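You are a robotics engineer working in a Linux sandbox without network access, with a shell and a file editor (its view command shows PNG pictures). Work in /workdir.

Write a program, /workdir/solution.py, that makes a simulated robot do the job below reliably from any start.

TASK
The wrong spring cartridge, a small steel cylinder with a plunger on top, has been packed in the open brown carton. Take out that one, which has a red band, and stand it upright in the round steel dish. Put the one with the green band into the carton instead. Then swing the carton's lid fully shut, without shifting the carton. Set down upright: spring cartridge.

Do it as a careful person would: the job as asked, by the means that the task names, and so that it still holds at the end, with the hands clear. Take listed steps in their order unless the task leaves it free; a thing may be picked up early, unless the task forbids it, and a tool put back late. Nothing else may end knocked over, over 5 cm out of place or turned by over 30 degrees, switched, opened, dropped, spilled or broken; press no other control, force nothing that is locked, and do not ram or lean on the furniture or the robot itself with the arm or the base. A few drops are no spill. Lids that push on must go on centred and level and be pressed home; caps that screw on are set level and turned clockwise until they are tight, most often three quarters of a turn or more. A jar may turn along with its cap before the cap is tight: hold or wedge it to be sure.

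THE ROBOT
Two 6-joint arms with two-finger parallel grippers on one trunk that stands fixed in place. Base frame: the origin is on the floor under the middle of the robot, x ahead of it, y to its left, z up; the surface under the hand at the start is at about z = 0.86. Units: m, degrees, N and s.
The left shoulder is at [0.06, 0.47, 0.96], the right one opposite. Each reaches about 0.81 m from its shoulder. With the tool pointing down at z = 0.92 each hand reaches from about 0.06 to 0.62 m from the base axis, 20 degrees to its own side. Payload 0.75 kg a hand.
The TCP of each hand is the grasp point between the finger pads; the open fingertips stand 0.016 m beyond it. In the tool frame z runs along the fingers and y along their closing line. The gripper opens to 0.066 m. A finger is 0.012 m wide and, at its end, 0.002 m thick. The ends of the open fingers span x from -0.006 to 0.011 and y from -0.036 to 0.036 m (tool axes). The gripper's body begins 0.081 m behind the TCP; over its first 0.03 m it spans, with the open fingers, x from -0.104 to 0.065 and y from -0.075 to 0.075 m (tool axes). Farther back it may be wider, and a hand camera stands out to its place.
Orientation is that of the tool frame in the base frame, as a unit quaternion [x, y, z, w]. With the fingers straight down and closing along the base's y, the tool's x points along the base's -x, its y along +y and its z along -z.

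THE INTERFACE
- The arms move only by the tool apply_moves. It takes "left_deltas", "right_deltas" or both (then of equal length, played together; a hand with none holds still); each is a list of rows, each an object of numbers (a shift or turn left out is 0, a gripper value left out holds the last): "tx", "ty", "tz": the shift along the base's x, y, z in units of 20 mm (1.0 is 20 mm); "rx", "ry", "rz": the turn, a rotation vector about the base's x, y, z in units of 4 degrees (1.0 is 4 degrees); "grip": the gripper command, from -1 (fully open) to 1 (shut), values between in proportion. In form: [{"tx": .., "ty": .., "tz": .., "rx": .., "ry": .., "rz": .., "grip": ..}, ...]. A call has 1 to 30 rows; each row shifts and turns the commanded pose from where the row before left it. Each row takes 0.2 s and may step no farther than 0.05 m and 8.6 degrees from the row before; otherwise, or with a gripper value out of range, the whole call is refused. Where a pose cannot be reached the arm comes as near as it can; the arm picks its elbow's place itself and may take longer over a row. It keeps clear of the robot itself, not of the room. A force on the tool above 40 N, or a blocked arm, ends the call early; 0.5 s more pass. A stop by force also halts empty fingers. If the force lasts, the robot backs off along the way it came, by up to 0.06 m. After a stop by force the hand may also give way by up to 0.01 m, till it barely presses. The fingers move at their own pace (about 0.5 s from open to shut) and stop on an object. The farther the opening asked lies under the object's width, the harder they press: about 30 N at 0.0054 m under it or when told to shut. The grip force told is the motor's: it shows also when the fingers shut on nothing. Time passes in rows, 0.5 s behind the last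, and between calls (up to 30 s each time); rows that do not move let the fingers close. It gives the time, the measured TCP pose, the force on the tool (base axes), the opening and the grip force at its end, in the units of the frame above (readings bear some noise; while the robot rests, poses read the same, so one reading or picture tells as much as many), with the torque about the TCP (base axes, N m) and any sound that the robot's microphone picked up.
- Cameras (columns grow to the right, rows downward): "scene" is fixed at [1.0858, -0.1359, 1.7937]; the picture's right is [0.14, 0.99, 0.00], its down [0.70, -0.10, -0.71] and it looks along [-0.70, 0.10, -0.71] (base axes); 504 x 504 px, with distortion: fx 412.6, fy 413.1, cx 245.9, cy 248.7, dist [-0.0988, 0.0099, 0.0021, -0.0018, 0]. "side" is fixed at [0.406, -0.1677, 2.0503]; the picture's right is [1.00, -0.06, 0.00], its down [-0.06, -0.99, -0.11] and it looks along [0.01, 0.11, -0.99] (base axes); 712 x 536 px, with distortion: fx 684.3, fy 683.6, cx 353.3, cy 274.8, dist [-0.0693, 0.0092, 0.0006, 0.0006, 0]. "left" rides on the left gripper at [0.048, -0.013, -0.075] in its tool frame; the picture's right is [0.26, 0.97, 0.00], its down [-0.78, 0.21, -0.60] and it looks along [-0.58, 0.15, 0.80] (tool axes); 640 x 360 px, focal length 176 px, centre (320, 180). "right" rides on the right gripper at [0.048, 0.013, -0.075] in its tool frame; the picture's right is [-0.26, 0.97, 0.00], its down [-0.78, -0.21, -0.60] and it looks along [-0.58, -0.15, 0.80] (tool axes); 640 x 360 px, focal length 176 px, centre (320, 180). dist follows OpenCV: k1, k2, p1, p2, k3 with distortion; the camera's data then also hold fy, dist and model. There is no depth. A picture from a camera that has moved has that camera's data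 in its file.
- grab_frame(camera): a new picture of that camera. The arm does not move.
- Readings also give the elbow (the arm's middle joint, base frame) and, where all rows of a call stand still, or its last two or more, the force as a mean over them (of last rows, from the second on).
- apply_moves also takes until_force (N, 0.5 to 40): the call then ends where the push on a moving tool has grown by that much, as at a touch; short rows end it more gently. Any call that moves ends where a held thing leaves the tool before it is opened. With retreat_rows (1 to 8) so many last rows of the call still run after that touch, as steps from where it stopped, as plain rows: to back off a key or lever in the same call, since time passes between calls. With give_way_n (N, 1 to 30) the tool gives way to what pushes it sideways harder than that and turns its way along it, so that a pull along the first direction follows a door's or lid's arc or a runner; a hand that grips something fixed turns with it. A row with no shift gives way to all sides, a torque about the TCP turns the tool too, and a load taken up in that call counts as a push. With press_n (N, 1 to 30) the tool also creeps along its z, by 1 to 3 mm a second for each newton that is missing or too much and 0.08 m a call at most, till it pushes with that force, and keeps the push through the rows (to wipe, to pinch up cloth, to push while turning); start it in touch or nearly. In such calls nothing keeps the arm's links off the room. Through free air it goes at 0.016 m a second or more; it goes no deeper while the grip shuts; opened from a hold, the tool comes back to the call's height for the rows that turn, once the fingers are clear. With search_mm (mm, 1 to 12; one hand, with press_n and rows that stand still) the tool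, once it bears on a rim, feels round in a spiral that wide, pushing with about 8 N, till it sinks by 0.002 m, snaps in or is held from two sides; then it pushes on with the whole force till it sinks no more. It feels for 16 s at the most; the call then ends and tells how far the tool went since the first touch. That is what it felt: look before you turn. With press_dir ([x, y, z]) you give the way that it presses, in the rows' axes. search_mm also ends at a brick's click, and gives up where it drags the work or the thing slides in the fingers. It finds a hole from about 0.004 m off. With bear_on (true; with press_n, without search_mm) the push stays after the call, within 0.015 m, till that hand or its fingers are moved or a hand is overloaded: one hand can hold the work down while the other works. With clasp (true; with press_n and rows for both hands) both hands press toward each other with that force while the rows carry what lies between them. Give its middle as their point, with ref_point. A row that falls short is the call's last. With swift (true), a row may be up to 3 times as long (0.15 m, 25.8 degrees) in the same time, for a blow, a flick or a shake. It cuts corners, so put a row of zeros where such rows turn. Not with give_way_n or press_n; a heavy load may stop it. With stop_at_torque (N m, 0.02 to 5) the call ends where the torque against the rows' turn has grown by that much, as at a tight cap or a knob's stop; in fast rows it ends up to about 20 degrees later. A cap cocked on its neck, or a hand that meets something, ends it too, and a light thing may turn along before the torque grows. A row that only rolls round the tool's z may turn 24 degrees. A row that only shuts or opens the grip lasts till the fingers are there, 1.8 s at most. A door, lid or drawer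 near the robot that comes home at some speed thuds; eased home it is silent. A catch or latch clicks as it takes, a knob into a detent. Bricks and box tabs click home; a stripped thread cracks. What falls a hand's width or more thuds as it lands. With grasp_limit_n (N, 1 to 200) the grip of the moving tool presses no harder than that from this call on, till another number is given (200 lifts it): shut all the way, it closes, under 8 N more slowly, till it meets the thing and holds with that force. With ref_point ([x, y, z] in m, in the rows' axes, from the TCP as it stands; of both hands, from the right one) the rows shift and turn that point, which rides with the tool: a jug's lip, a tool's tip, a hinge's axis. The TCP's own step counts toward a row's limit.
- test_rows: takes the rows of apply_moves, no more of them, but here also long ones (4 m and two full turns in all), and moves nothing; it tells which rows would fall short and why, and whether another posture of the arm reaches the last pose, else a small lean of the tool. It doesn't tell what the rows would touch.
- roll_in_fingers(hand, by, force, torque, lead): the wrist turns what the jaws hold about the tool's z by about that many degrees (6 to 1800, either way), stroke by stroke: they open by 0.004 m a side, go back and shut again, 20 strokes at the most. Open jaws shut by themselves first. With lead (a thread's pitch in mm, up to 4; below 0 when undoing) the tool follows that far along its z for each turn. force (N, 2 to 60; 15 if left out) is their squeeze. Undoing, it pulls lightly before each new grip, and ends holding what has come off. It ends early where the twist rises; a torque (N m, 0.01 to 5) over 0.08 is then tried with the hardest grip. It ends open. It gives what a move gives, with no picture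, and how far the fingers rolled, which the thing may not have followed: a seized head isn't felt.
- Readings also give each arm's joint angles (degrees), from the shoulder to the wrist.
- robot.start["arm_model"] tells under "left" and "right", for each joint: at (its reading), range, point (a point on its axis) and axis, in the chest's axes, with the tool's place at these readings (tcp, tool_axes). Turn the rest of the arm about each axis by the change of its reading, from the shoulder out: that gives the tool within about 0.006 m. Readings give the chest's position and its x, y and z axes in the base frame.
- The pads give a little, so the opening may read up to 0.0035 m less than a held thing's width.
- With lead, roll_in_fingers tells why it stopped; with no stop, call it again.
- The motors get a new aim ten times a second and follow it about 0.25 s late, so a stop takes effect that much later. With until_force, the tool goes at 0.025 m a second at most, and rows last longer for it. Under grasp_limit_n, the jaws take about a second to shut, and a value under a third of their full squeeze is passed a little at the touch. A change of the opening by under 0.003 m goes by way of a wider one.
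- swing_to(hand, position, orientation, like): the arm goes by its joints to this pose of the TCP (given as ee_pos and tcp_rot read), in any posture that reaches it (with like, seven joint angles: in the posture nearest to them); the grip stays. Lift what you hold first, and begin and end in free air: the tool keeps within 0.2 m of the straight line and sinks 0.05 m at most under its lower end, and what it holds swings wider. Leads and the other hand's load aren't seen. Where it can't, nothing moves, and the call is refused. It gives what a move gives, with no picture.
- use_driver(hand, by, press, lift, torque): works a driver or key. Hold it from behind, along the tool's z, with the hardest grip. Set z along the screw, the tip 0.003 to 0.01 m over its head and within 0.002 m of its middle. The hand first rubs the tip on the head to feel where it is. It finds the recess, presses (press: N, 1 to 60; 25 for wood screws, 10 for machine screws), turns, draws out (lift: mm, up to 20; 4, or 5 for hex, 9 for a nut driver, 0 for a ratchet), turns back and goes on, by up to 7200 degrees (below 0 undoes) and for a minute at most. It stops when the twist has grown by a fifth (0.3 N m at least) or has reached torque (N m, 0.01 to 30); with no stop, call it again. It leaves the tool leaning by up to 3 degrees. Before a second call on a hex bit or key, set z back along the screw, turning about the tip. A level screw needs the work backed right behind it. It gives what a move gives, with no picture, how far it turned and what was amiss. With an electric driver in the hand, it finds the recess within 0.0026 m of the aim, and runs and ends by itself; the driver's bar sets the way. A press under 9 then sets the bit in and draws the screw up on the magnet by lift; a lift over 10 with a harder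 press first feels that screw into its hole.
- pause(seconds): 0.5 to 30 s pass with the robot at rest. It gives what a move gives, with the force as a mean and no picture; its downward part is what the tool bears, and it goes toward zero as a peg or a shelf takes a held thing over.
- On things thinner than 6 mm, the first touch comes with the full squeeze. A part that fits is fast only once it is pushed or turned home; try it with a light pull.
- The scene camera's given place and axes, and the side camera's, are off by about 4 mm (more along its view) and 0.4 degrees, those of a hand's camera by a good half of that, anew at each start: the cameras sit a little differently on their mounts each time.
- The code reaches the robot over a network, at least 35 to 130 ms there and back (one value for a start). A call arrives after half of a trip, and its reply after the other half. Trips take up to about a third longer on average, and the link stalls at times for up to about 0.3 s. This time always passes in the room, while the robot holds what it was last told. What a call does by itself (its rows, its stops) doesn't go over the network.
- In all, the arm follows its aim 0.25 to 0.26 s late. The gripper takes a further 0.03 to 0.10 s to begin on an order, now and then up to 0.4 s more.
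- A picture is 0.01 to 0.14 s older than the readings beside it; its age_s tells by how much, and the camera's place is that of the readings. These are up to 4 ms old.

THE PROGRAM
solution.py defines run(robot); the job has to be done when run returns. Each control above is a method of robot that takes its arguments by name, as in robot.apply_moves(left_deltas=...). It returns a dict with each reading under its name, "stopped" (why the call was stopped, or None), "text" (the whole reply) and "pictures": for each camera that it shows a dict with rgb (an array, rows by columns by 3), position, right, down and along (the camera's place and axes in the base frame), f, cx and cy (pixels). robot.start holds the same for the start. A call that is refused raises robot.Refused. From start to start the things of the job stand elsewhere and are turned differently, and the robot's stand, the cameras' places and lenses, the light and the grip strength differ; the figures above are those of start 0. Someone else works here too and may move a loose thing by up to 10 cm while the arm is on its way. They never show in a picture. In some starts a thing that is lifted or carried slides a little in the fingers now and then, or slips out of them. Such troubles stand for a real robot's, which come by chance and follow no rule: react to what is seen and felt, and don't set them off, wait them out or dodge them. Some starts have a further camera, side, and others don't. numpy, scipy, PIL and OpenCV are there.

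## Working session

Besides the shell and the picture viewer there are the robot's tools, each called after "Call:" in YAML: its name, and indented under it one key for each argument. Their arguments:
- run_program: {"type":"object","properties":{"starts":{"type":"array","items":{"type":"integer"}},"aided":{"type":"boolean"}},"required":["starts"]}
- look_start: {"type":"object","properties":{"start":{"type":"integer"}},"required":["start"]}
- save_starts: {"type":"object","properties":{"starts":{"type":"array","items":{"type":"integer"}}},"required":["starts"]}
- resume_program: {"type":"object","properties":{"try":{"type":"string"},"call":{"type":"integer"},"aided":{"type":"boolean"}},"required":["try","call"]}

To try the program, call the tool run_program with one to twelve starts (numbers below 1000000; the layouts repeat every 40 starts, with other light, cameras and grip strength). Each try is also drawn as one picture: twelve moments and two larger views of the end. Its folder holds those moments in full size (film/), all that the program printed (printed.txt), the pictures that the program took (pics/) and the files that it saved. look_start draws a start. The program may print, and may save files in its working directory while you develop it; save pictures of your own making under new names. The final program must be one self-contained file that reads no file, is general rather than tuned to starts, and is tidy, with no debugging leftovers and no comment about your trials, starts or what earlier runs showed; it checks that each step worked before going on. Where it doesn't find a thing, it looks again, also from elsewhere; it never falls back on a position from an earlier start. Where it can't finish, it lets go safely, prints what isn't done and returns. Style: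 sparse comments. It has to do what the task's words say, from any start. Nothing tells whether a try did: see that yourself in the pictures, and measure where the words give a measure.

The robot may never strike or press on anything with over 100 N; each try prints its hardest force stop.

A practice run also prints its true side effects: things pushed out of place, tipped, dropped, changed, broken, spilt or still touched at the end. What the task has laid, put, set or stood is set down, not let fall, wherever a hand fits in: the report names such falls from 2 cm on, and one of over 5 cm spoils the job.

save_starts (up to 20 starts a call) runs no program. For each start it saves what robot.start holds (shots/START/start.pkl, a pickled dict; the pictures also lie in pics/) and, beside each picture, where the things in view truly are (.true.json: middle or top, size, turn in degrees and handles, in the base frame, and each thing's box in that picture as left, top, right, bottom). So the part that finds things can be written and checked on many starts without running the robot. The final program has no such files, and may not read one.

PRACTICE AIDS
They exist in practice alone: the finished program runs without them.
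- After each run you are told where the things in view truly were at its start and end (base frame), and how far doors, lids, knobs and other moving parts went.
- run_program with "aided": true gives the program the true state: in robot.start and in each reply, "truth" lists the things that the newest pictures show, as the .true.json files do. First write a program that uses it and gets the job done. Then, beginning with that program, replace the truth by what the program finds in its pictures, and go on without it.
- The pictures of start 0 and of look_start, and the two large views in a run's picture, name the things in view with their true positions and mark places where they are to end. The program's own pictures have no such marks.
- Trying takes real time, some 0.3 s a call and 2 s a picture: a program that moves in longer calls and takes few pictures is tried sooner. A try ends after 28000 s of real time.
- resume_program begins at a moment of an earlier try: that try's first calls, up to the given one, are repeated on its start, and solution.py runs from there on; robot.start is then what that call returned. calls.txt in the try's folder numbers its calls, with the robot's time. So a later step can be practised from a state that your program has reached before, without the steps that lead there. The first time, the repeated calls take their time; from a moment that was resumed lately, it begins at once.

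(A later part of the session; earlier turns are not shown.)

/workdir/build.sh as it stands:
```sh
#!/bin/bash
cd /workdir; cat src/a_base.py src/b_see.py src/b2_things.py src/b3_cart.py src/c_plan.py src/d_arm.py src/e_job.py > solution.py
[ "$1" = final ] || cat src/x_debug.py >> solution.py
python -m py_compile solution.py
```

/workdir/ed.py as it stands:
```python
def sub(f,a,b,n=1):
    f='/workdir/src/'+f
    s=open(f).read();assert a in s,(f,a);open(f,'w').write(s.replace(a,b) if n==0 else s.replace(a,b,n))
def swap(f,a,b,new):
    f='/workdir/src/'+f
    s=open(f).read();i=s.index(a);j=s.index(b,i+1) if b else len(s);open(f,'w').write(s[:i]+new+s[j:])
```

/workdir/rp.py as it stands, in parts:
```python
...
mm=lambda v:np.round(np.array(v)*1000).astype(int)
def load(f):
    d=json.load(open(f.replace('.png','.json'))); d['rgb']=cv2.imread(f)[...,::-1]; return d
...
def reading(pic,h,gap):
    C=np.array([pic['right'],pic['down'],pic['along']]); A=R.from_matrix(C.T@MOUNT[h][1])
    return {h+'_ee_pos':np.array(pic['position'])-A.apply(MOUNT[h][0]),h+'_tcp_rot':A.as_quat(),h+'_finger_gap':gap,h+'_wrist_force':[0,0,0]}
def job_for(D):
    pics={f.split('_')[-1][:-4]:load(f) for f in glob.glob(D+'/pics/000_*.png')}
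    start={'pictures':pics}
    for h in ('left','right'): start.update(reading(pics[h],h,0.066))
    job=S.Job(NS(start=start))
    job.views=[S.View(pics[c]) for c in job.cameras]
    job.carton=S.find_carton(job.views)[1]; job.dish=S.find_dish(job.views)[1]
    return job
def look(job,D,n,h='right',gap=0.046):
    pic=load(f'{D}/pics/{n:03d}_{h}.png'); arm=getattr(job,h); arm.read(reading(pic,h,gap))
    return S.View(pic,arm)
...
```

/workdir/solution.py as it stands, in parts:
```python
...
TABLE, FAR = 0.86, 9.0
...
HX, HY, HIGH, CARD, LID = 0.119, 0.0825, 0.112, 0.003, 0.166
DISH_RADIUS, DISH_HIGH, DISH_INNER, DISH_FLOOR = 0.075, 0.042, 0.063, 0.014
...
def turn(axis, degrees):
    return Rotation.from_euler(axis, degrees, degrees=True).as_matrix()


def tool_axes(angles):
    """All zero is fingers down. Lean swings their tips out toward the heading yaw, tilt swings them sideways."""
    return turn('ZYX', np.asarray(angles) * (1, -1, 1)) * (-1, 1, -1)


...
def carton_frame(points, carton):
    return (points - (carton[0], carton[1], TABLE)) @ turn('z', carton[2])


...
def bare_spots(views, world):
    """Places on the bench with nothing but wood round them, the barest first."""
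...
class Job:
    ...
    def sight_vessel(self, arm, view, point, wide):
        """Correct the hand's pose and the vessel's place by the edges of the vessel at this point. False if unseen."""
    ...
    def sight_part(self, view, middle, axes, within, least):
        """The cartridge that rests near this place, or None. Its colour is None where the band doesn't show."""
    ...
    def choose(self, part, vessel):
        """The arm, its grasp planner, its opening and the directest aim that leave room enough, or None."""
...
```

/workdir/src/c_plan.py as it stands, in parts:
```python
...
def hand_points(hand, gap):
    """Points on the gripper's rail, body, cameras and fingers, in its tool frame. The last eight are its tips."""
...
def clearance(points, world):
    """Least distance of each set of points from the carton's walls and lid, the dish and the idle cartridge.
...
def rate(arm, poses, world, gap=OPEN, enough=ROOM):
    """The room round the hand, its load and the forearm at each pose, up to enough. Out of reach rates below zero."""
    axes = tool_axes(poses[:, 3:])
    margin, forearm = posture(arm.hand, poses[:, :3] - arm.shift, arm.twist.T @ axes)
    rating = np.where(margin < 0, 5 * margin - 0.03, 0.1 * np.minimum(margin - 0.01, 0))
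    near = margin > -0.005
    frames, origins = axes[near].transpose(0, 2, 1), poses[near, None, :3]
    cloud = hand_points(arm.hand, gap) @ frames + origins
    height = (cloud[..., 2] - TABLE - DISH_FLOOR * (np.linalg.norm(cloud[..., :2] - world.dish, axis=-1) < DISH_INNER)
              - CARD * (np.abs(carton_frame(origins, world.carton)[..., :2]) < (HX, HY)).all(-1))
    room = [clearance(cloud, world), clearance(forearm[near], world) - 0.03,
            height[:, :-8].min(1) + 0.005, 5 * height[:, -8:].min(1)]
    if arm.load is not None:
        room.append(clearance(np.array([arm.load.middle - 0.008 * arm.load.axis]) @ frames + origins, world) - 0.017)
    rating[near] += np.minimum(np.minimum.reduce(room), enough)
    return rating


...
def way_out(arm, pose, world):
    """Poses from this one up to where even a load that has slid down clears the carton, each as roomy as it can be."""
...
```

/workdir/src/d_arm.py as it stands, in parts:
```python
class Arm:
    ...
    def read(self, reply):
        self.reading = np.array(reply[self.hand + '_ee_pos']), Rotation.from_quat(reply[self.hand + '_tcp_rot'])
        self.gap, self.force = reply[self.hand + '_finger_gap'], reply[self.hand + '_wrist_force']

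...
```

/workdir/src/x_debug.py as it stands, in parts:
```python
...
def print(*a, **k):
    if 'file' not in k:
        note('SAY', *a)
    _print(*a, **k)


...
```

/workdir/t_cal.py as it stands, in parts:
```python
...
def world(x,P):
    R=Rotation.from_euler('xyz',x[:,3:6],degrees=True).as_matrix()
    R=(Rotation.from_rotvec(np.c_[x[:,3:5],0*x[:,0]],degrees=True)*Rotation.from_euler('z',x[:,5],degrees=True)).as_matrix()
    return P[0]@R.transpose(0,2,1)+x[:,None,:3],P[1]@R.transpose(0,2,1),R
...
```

View /workdir/v/a.png

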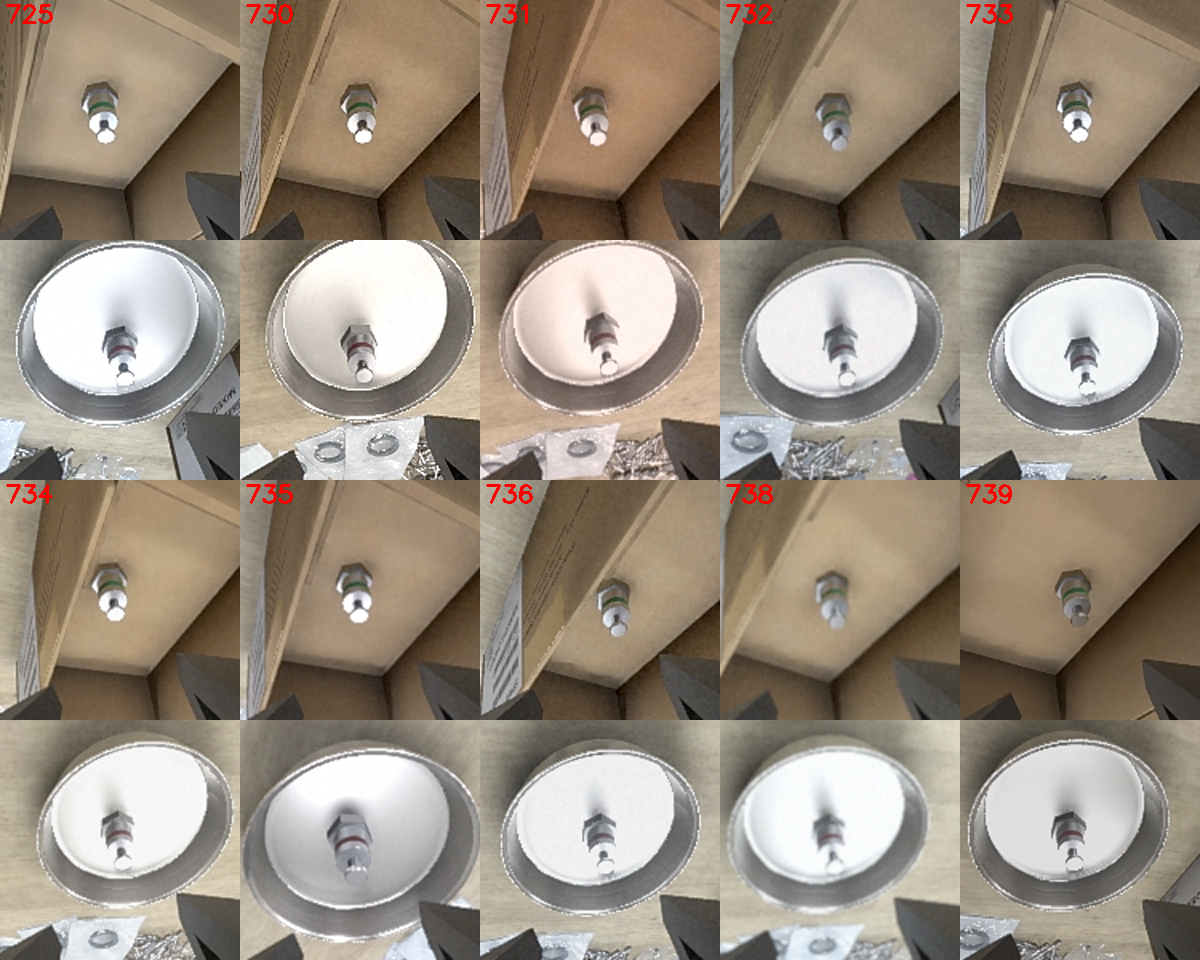

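```bash
cd /workdir && python - <<'E'
import cv2,numpy as np,glob
D='runs/065_start737/pics/'
ims=[]
for n in (335,338,344,354,358):
    im=cv2.imread(D+'%03d_right.png'%n)[:,80:560]; cv2.putText(im,str(n),(5,20),0,0.7,(0,0,255),2); ims.append(im)
im=cv2.resize(cv2.imread(D+'373_scene.png')[230:380,70:270],(480,360),interpolation=cv2.INTER_CUBIC); cv2.putText(im,'373',(5,20),0,0.7,(0,0,255),2); ims.append(im)
cv2.imwrite('v/b.png',np.vstack([np.hstack(ims[:3]),np.hstack(ims[3:])]))
E
cat > t_737b.py <<'E'
from rp import *
D='runs/065_start737'
for n in (335,338,341,344,354,358):
    r=reading(load(f'{D}/pics/{n:03d}_right.png'),'right',.046)
    y,l,t=R.from_matrix(R.from_quat(r['right_tcp_rot']).as_matrix()*(-1,1,-1)).as_euler('ZYX',degrees=True)
    print(n,mm(r['right_ee_pos']),np.round([y,-l,t]))
E
python t_737b.py; grep -n grab runs/065_start737/calls.txt | awk '$2>440 && $2<560' | awk '{printf "%s ",$1}'
```

```text
335 [ 274 -356 1021] [32. 30. -2.]
338 [ 392 -289 1023] [46. -2. -3.]
341 [ 397 -285  982] [41.  2.  1.]
344 [ 398 -285  930] [41.  2.  1.]
354 [ 373 -294  888] [31. -0.  1.]
358 [ 365 -288  886] [31. -0.  1.]
334:334 335:335 338:338 339:339 340:340 342:342 343:343 344:344 346:346 347:347 348:348 350:350 351:351 352:352 354:354 356:356 360:360 365:365 367:367 370:370 372:372 374:374 380:380 383:383 386:386 389:389 392:392 394:394 
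```

View /workdir/v/b.png

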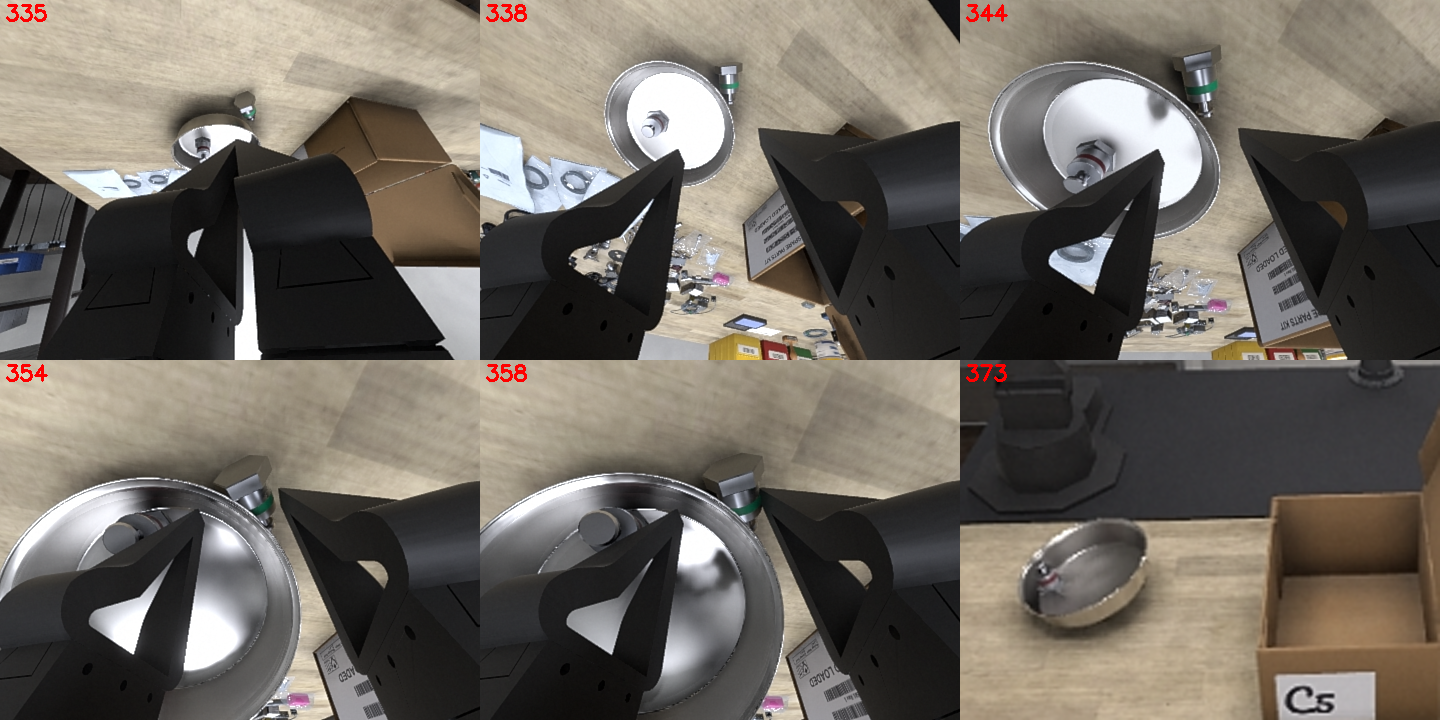

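```bash
cd /workdir && python - <<'E'
from ed import *
sub('c_plan.py','''    height = (cloud[..., 2] - TABLE - DISH_FLOOR * (np.linalg.norm(cloud[..., :2] - world.dish, axis=-1) < DISH_INNER)
              - CARD * (np.abs(carton_frame(origins, world.carton)[..., :2]) < (HX, HY)).all(-1))
    room = [clearance(cloud, world), clearance(forearm[near], world) - 0.03,
            height[:, :-8].min(1) + 0.005, 5 * height[:, -8:].min(1)]
''','''    radius = np.linalg.norm(cloud[..., :2] - world.dish, axis=-1)
    height = (cloud[..., 2] - TABLE - DISH_FLOOR * (radius < DISH_INNER)
              - CARD * (np.abs(carton_frame(origins, world.carton)[..., :2]) < (HX, HY)).all(-1))
    # Fingertips astride the dish's wall would shut on it, so they have to stay above it.
    astride = (radius[:, -8:].min(1) < DISH_INNER) & (radius[:, -8:].max(1) > DISH_RADIUS)
    room = [clearance(cloud, world), clearance(forearm[near], world) - 0.03, height[:, :-8].min(1) + 0.005,
            5 * height[:, -8:].min(1), np.where(astride, cloud[:, -8:, 2].min(1) - TABLE - DISH_HIGH, FAR)]
''')
E
./build.sh final; awk 'length>120' solution.py | wc -l; cat > t_737c.py <<'E'
from rp import *
from multiprocessing import Pool
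import importlib.util as U
sp=U.spec_from_file_location('O','old/solution_v37_final.py'); O=U.module_from_spec(sp); sp.loader.exec_module(O)
D='runs/065_start737'
job=job_for(D); job.bare=S.bare_spots(job.views,job)
job.parts={'red':NS(middle=np.array([.456,-.341,.89]),axis=S.UP,upright=True)}
job.colour='green'
v=look(job,D,338); job.sight_vessel(job.right,v,np.array([.39,-.28,.87]),True)
g=job.sight_part(v,np.array([.398,-.275,.872]),S.RESTING,.025,.29)
print(mm(g.middle),g.axis.round(2),g.fit,mm(job.dish),mm(np.linalg.norm(g.middle[:2]-job.dish)))
job.right.reading=job.right.aim
pt=lambda p:f'{mm(p[:3])}{p[3:].round().astype(int)}'
new=S.rate
def one(a):
    old,spin,dr,ax=a
    S.rate=O.rate if old else new
    T=S.turn('z',spin); c=np.r_[job.dish,0]; d=g.middle-c; d[:2]*=1+dr/np.linalg.norm(d[:2])
    p=NS(middle=c+T@d,axis=S.turn('z',ax)@T@g.axis,upright=False); job.parts['green']=p
    ch=job.choose(p,'carton')
    if not ch: return f'{a} none'
    r,q=ch[1](); w=S.way_out(ch[0],q,job)
    tips=(S.hand_points('right',ch[2])@S.tool_axes(q[3:]).T+q[:3])[-8:]; rad=np.linalg.norm(tips[:,:2]-job.dish,axis=1)
    return f'{a} {ch[0].hand} open {ch[2]} {mm(r)} {pt(q)} tips {mm(rad.min())}..{mm(rad.max())} {mm(S.rate(ch[0],w,job,ch[2]))[:5]}'
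with Pool(2) as P:
    for s in P.map(one,[(1,0,0,0),(0,0,0,0),(0,0,.005,0),(0,0,.01,0),(0,50,0,0),(0,100,0,0),(0,-50,0,0),(0,0,.006,30),(0,170,0,0),(0,-110,0,0)],1): print(s)
E
time OMP_NUM_THREADS=1 OPENBLAS_NUM_THREADS=1 timeout 300 python t_737c.py; grep -n "" runs/065_start737/calls.txt | sed -n '283,300p' | cut -d: -f2 | tr '\n' ';'; python - <<'E'
import json
print({k:v for k,v in json.load(open('/workdir/runs/065_start737/pics/332_scene.json')).items() if k in('t','age_s','time')})
E
```

```text
0
[ 375 -292  871] [-0.68 -0.73 -0.09] 0.3616006120263185 [ 451 -326] 84
(1, 0, 0, 0) right open 0.057 -14 [ 368 -293  879][158 -16  -1] tips 83..94 [ 8 19 20 20 20]
(0, 0, 0, 0) right open 0.057 -14 [ 368 -293  879][158 -16  -1] tips 83..94 [ 8 19 20 20 20]
(0, 0, 0.005, 0) right open 0.057 -9 [ 364 -291  879][157 -15   0] tips 87..100 [12 20 20 20 20]
(0, 0, 0.01, 0) right open 0.057 -7 [ 364 -290  880][-22  16   0] tips 91..103 [13 20 20 20 20]
(0, 50, 0, 0) right open 0.057 -15 [ 375 -366  880][29 23 -2] tips 81..93 [ 6 18 20 20 20]
(0, 100, 0, 0) right open 0.057 -13 [ 432 -414  879][-102  -15    1] tips 83..95 [ 8 19 20 20 20]
(0, -50, 0, 0) right open 0.057 -15 [ 425 -244  880][-72  25  -1] tips 81..92 [ 6 12 13 20 20]
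(0, 0, 0.006, 30) right open 0.057 -9 [ 368 -293  880][-22  23   0] tips 85..97 [10 20 20 20 20]
(0, 170, 0, 0) right open 0.057 -13 [ 528 -374  879][-32 -15   0] tips 83..95 [ 8 19 20 20 20]
(0, -110, 0, 0) right open 0.057 -13 [ 512 -260  879][ 48 -15   0] tips 83..95 [ 8 19 20 20 20]
283 385.1 s apply_moves;284 385.1 s grab_frame;285 386.8 s apply_moves;286 388.5 s apply_moves;287 389.7 s apply_moves;288 390.8 s apply_moves;289 392.0 s apply_moves;290 393.4 s apply_moves;291 394.3 s apply_moves;292 395.3 s apply_moves;293 397.4 s apply_moves;294 399.6 s apply_moves;295 399.6 s grab_frame;296 399.7 s grab_frame;297 403.7 s apply_moves;298 403.7 s grab_frame;299 409.6 s apply_moves;300 411.9 s apply_moves;{'age_s': 0.087}
real	0m20.534s
user	0m30.564s
sys	0m6.445s
```

```bash
cd /workdir && python - <<'E'
s=open('t_737c.py').read()
s=s.replace("g=job.sight_part(v,np.array([.398,-.275,.872]),S.RESTING,.025,.29)","g=max([p for p in (job.sight_part(v,np.array([x,y,.872]),S.RESTING,.015,.29) for x in (.38,.395,.41) for y in (-.28,-.265)) if p],key=lambda p:p.fit)")
open('t_737c.py','w').write(s)
E
time OMP_NUM_THREADS=1 OPENBLAS_NUM_THREADS=1 timeout 300 python t_737c.py
```

```text
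[ 370 -297  871] [ 0.8   0.6  -0.09] 0.5887020342535095 [ 451 -326] 86
(1, 0, 0, 0) right open 0.046 -16 [ 372 -297  881][30  4  0] tips 64..109 [-2 -2  1 16 20]
(0, 0, 0, 0) right open 0.046 -16 [ 372 -297  881][30  4  0] tips 64..109 [-2 -2  1 18 20]
(0, 0, 0.005, 0) right open 0.057 -10 [ 363 -292  879][159 -15   0] tips 88..99 [13 20 20 20 20]
(0, 0, 0.01, 0) right open 0.057 -6 [ 362 -292  881][-21  18   0] tips 91..103 [15 20 20 20 20]
(0, 50, 0, 0) right open 0.046 -17 [ 377 -373  880][-95   0  -4] tips 64..111 [-2 -2  0 16 20]
(0, 100, 0, 0) right open 0.057 -14 [ 434 -415  879][-101  -16    0] tips 83..94 [ 8 19 20 20 20]
(0, -50, 0, 0) right open 0.046 -16 [ 424 -246  880][-18   1   0] tips 64..110 [-2 -2  0 17 20]
(0, 0, 0.006, 30) right open 0.057 -5 [ 361 -290  879][158 -15   0] tips 90..102 [15 20 20 20 20]
(0, 170, 0, 0) right open 0.057 -14 [ 528 -373  879][-32 -15  -1] tips 83..94 [ 8 19 20 20 20]
(0, -110, 0, 0) right open 0.057 -14 [ 510 -259  880][ 49 -13   0] tips 83..95 [ 7 18 20 20 20]
real	0m21.448s
user	0m30.491s
sys	0m6.151s
```

```bash
cd /workdir && python - <<'E'
from ed import *
sub('c_plan.py','''    astride = (radius[:, -8:].min(1) < DISH_INNER) & (radius[:, -8:].max(1) > DISH_RADIUS)
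''','''    astride = (radius[:, -8:].min(1) < DISH_RADIUS) & (radius[:, -8:].max(1) > DISH_RADIUS)
''')
s=open('t_737c.py').read()
s=s.replace("[(1,0,0,0),(0,0,0,0),(0,0,.005,0),(0,0,.01,0),(0,50,0,0),(0,100,0,0),(0,-50,0,0),(0,0,.006,30),(0,170,0,0),(0,-110,0,0)]","[(0,0,0,0),(0,0,-.004,0),(0,0,-.008,0),(0,50,0,0),(0,-50,0,0),(0,0,0,90),(0,0,0,-90),(0,0,-.002,20),(0,0,-.045,0),(0,100,-.04,0),(1,0,-.045,0),(1,100,-.04,0)]")
s=s.replace("job.parts['green']=p\n","job.parts['green']=p\n    if dr<-.03: p.middle[2]+=S.DISH_FLOOR; job.parts['red'].middle=np.array([.6,-.5,.89])\n")
open('t_737c.py','w').write(s)
E
./build.sh final; time OMP_NUM_THREADS=1 OPENBLAS_NUM_THREADS=1 timeout 300 python t_737c.py; python - <<'E'
import glob
D='/workdir/runs/065_start737'
fs=sorted(glob.glob(D+'/pics/*.png'),key=lambda f:int(f.split('/')[-1].split('_')[0]))
fs=[f for f in fs if not f.split('/')[-1].startswith('000')]
G=[l.split()[0] for l in open(D+'/calls.txt') if 'grab' in l]
print(len(fs),len(G),[(f.split('/')[-1],g) for f,g in zip(fs,G) if 318<int(f.split('/')[-1].split('_')[0])<340])
E
```

```text
[ 370 -297  871] [ 0.8   0.6  -0.09] 0.5887020342535095 [ 451 -326] 86
(0, 0, 0, 0) right open 0.057 -15 [ 368 -294  879][159 -15   0] tips 83..94 [ 8 19 20 20 20]
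(0, 0, -0.004, 0) right open 0.057 -19 [ 371 -295  879][159 -16   1] tips 79..91 [ 4 15 20 20 20]
(0, 0, -0.008, 0) right open 0.057 -30 [ 375 -297  879][159 -15   0] tips 75..87 [ 0 12 20 20 20]
(0, 50, 0, 0) right open 0.057 -15 [ 376 -368  881][29 22 -1] tips 81..93 [ 6 18 20 20 20]
(0, -50, 0, 0) right open 0.057 -16 [ 424 -245  881][-71  22   0] tips 81..93 [ 6 13 16 20 20]
(0, 0, 0, 90) right open 0.057 -7 [ 365 -295  879][160 -15   0] tips 85..97 [10 20 20 20 20]
(0, 0, 0, -90) right open 0.057 -9 [ 366 -297  879][160 -16  -1] tips 83..95 [ 8 20 20 20 20]
(0, 0, -0.002, 20) right open 0.057 -14 [ 369 -293  879][158 -15   0] tips 82..93 [ 7 18 20 20 20]
(0, 0, -0.045, 0) right open 0.046 -17 [ 415 -311  894][36  0  0] tips 19..65 [-2  2  8 20 20]
(0, 100, -0.04, 0) right open 0.046 -21 [ 448 -378  891][-44 -39  12] tips 24..65 [-2 -2  5 20 20]
(1, 0, -0.045, 0) right open 0.046 -17 [ 415 -311  894][36  0  0] tips 19..65 [-2  2  8 20 20]
(1, 100, -0.04, 0) right open 0.057 -6 [ 442 -380  894][-37  -8   0] tips 23..84 [ 3  9 16 20 20]
260 260 [('320_right.png', '284'), ('332_scene.png', '295'), ('333_side.png', '296'), ('335_right.png', '298'), ('338_right.png', '301')]
real	0m23.993s
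user	0m34.196s
sys	0m7.772s
```

```bash
cd /workdir && ./build.sh final && awk 'length>120' solution.py | wc -l && cp -r src old/src_v38 && cp solution.py old/solution_v38_final.py && diff old/solution_v37_final.py solution.py
```

```text
0
596c596,597
<     height = (cloud[..., 2] - TABLE - DISH_FLOOR * (np.linalg.norm(cloud[..., :2] - world.dish, axis=-1) < DISH_INNER)
---
>     radius = np.linalg.norm(cloud[..., :2] - world.dish, axis=-1)
>     height = (cloud[..., 2] - TABLE - DISH_FLOOR * (radius < DISH_INNER)
598,599c599,602
<     room = [clearance(cloud, world), clearance(forearm[near], world) - 0.03,
<             height[:, :-8].min(1) + 0.005, 5 * height[:, -8:].min(1)]
---
>     # Fingertips astride the dish's wall would shut on it, so they have to stay above it.
>     astride = (radius[:, -8:].min(1) < DISH_RADIUS) & (radius[:, -8:].max(1) > DISH_RADIUS)
>     room = [clearance(cloud, world), clearance(forearm[near], world) - 0.03, height[:, :-8].min(1) + 0.005,
>             5 * height[:, -8:].min(1), np.where(astride, cloud[:, -8:, 2].min(1) - TABLE - DISH_HIGH, FAR)]
```

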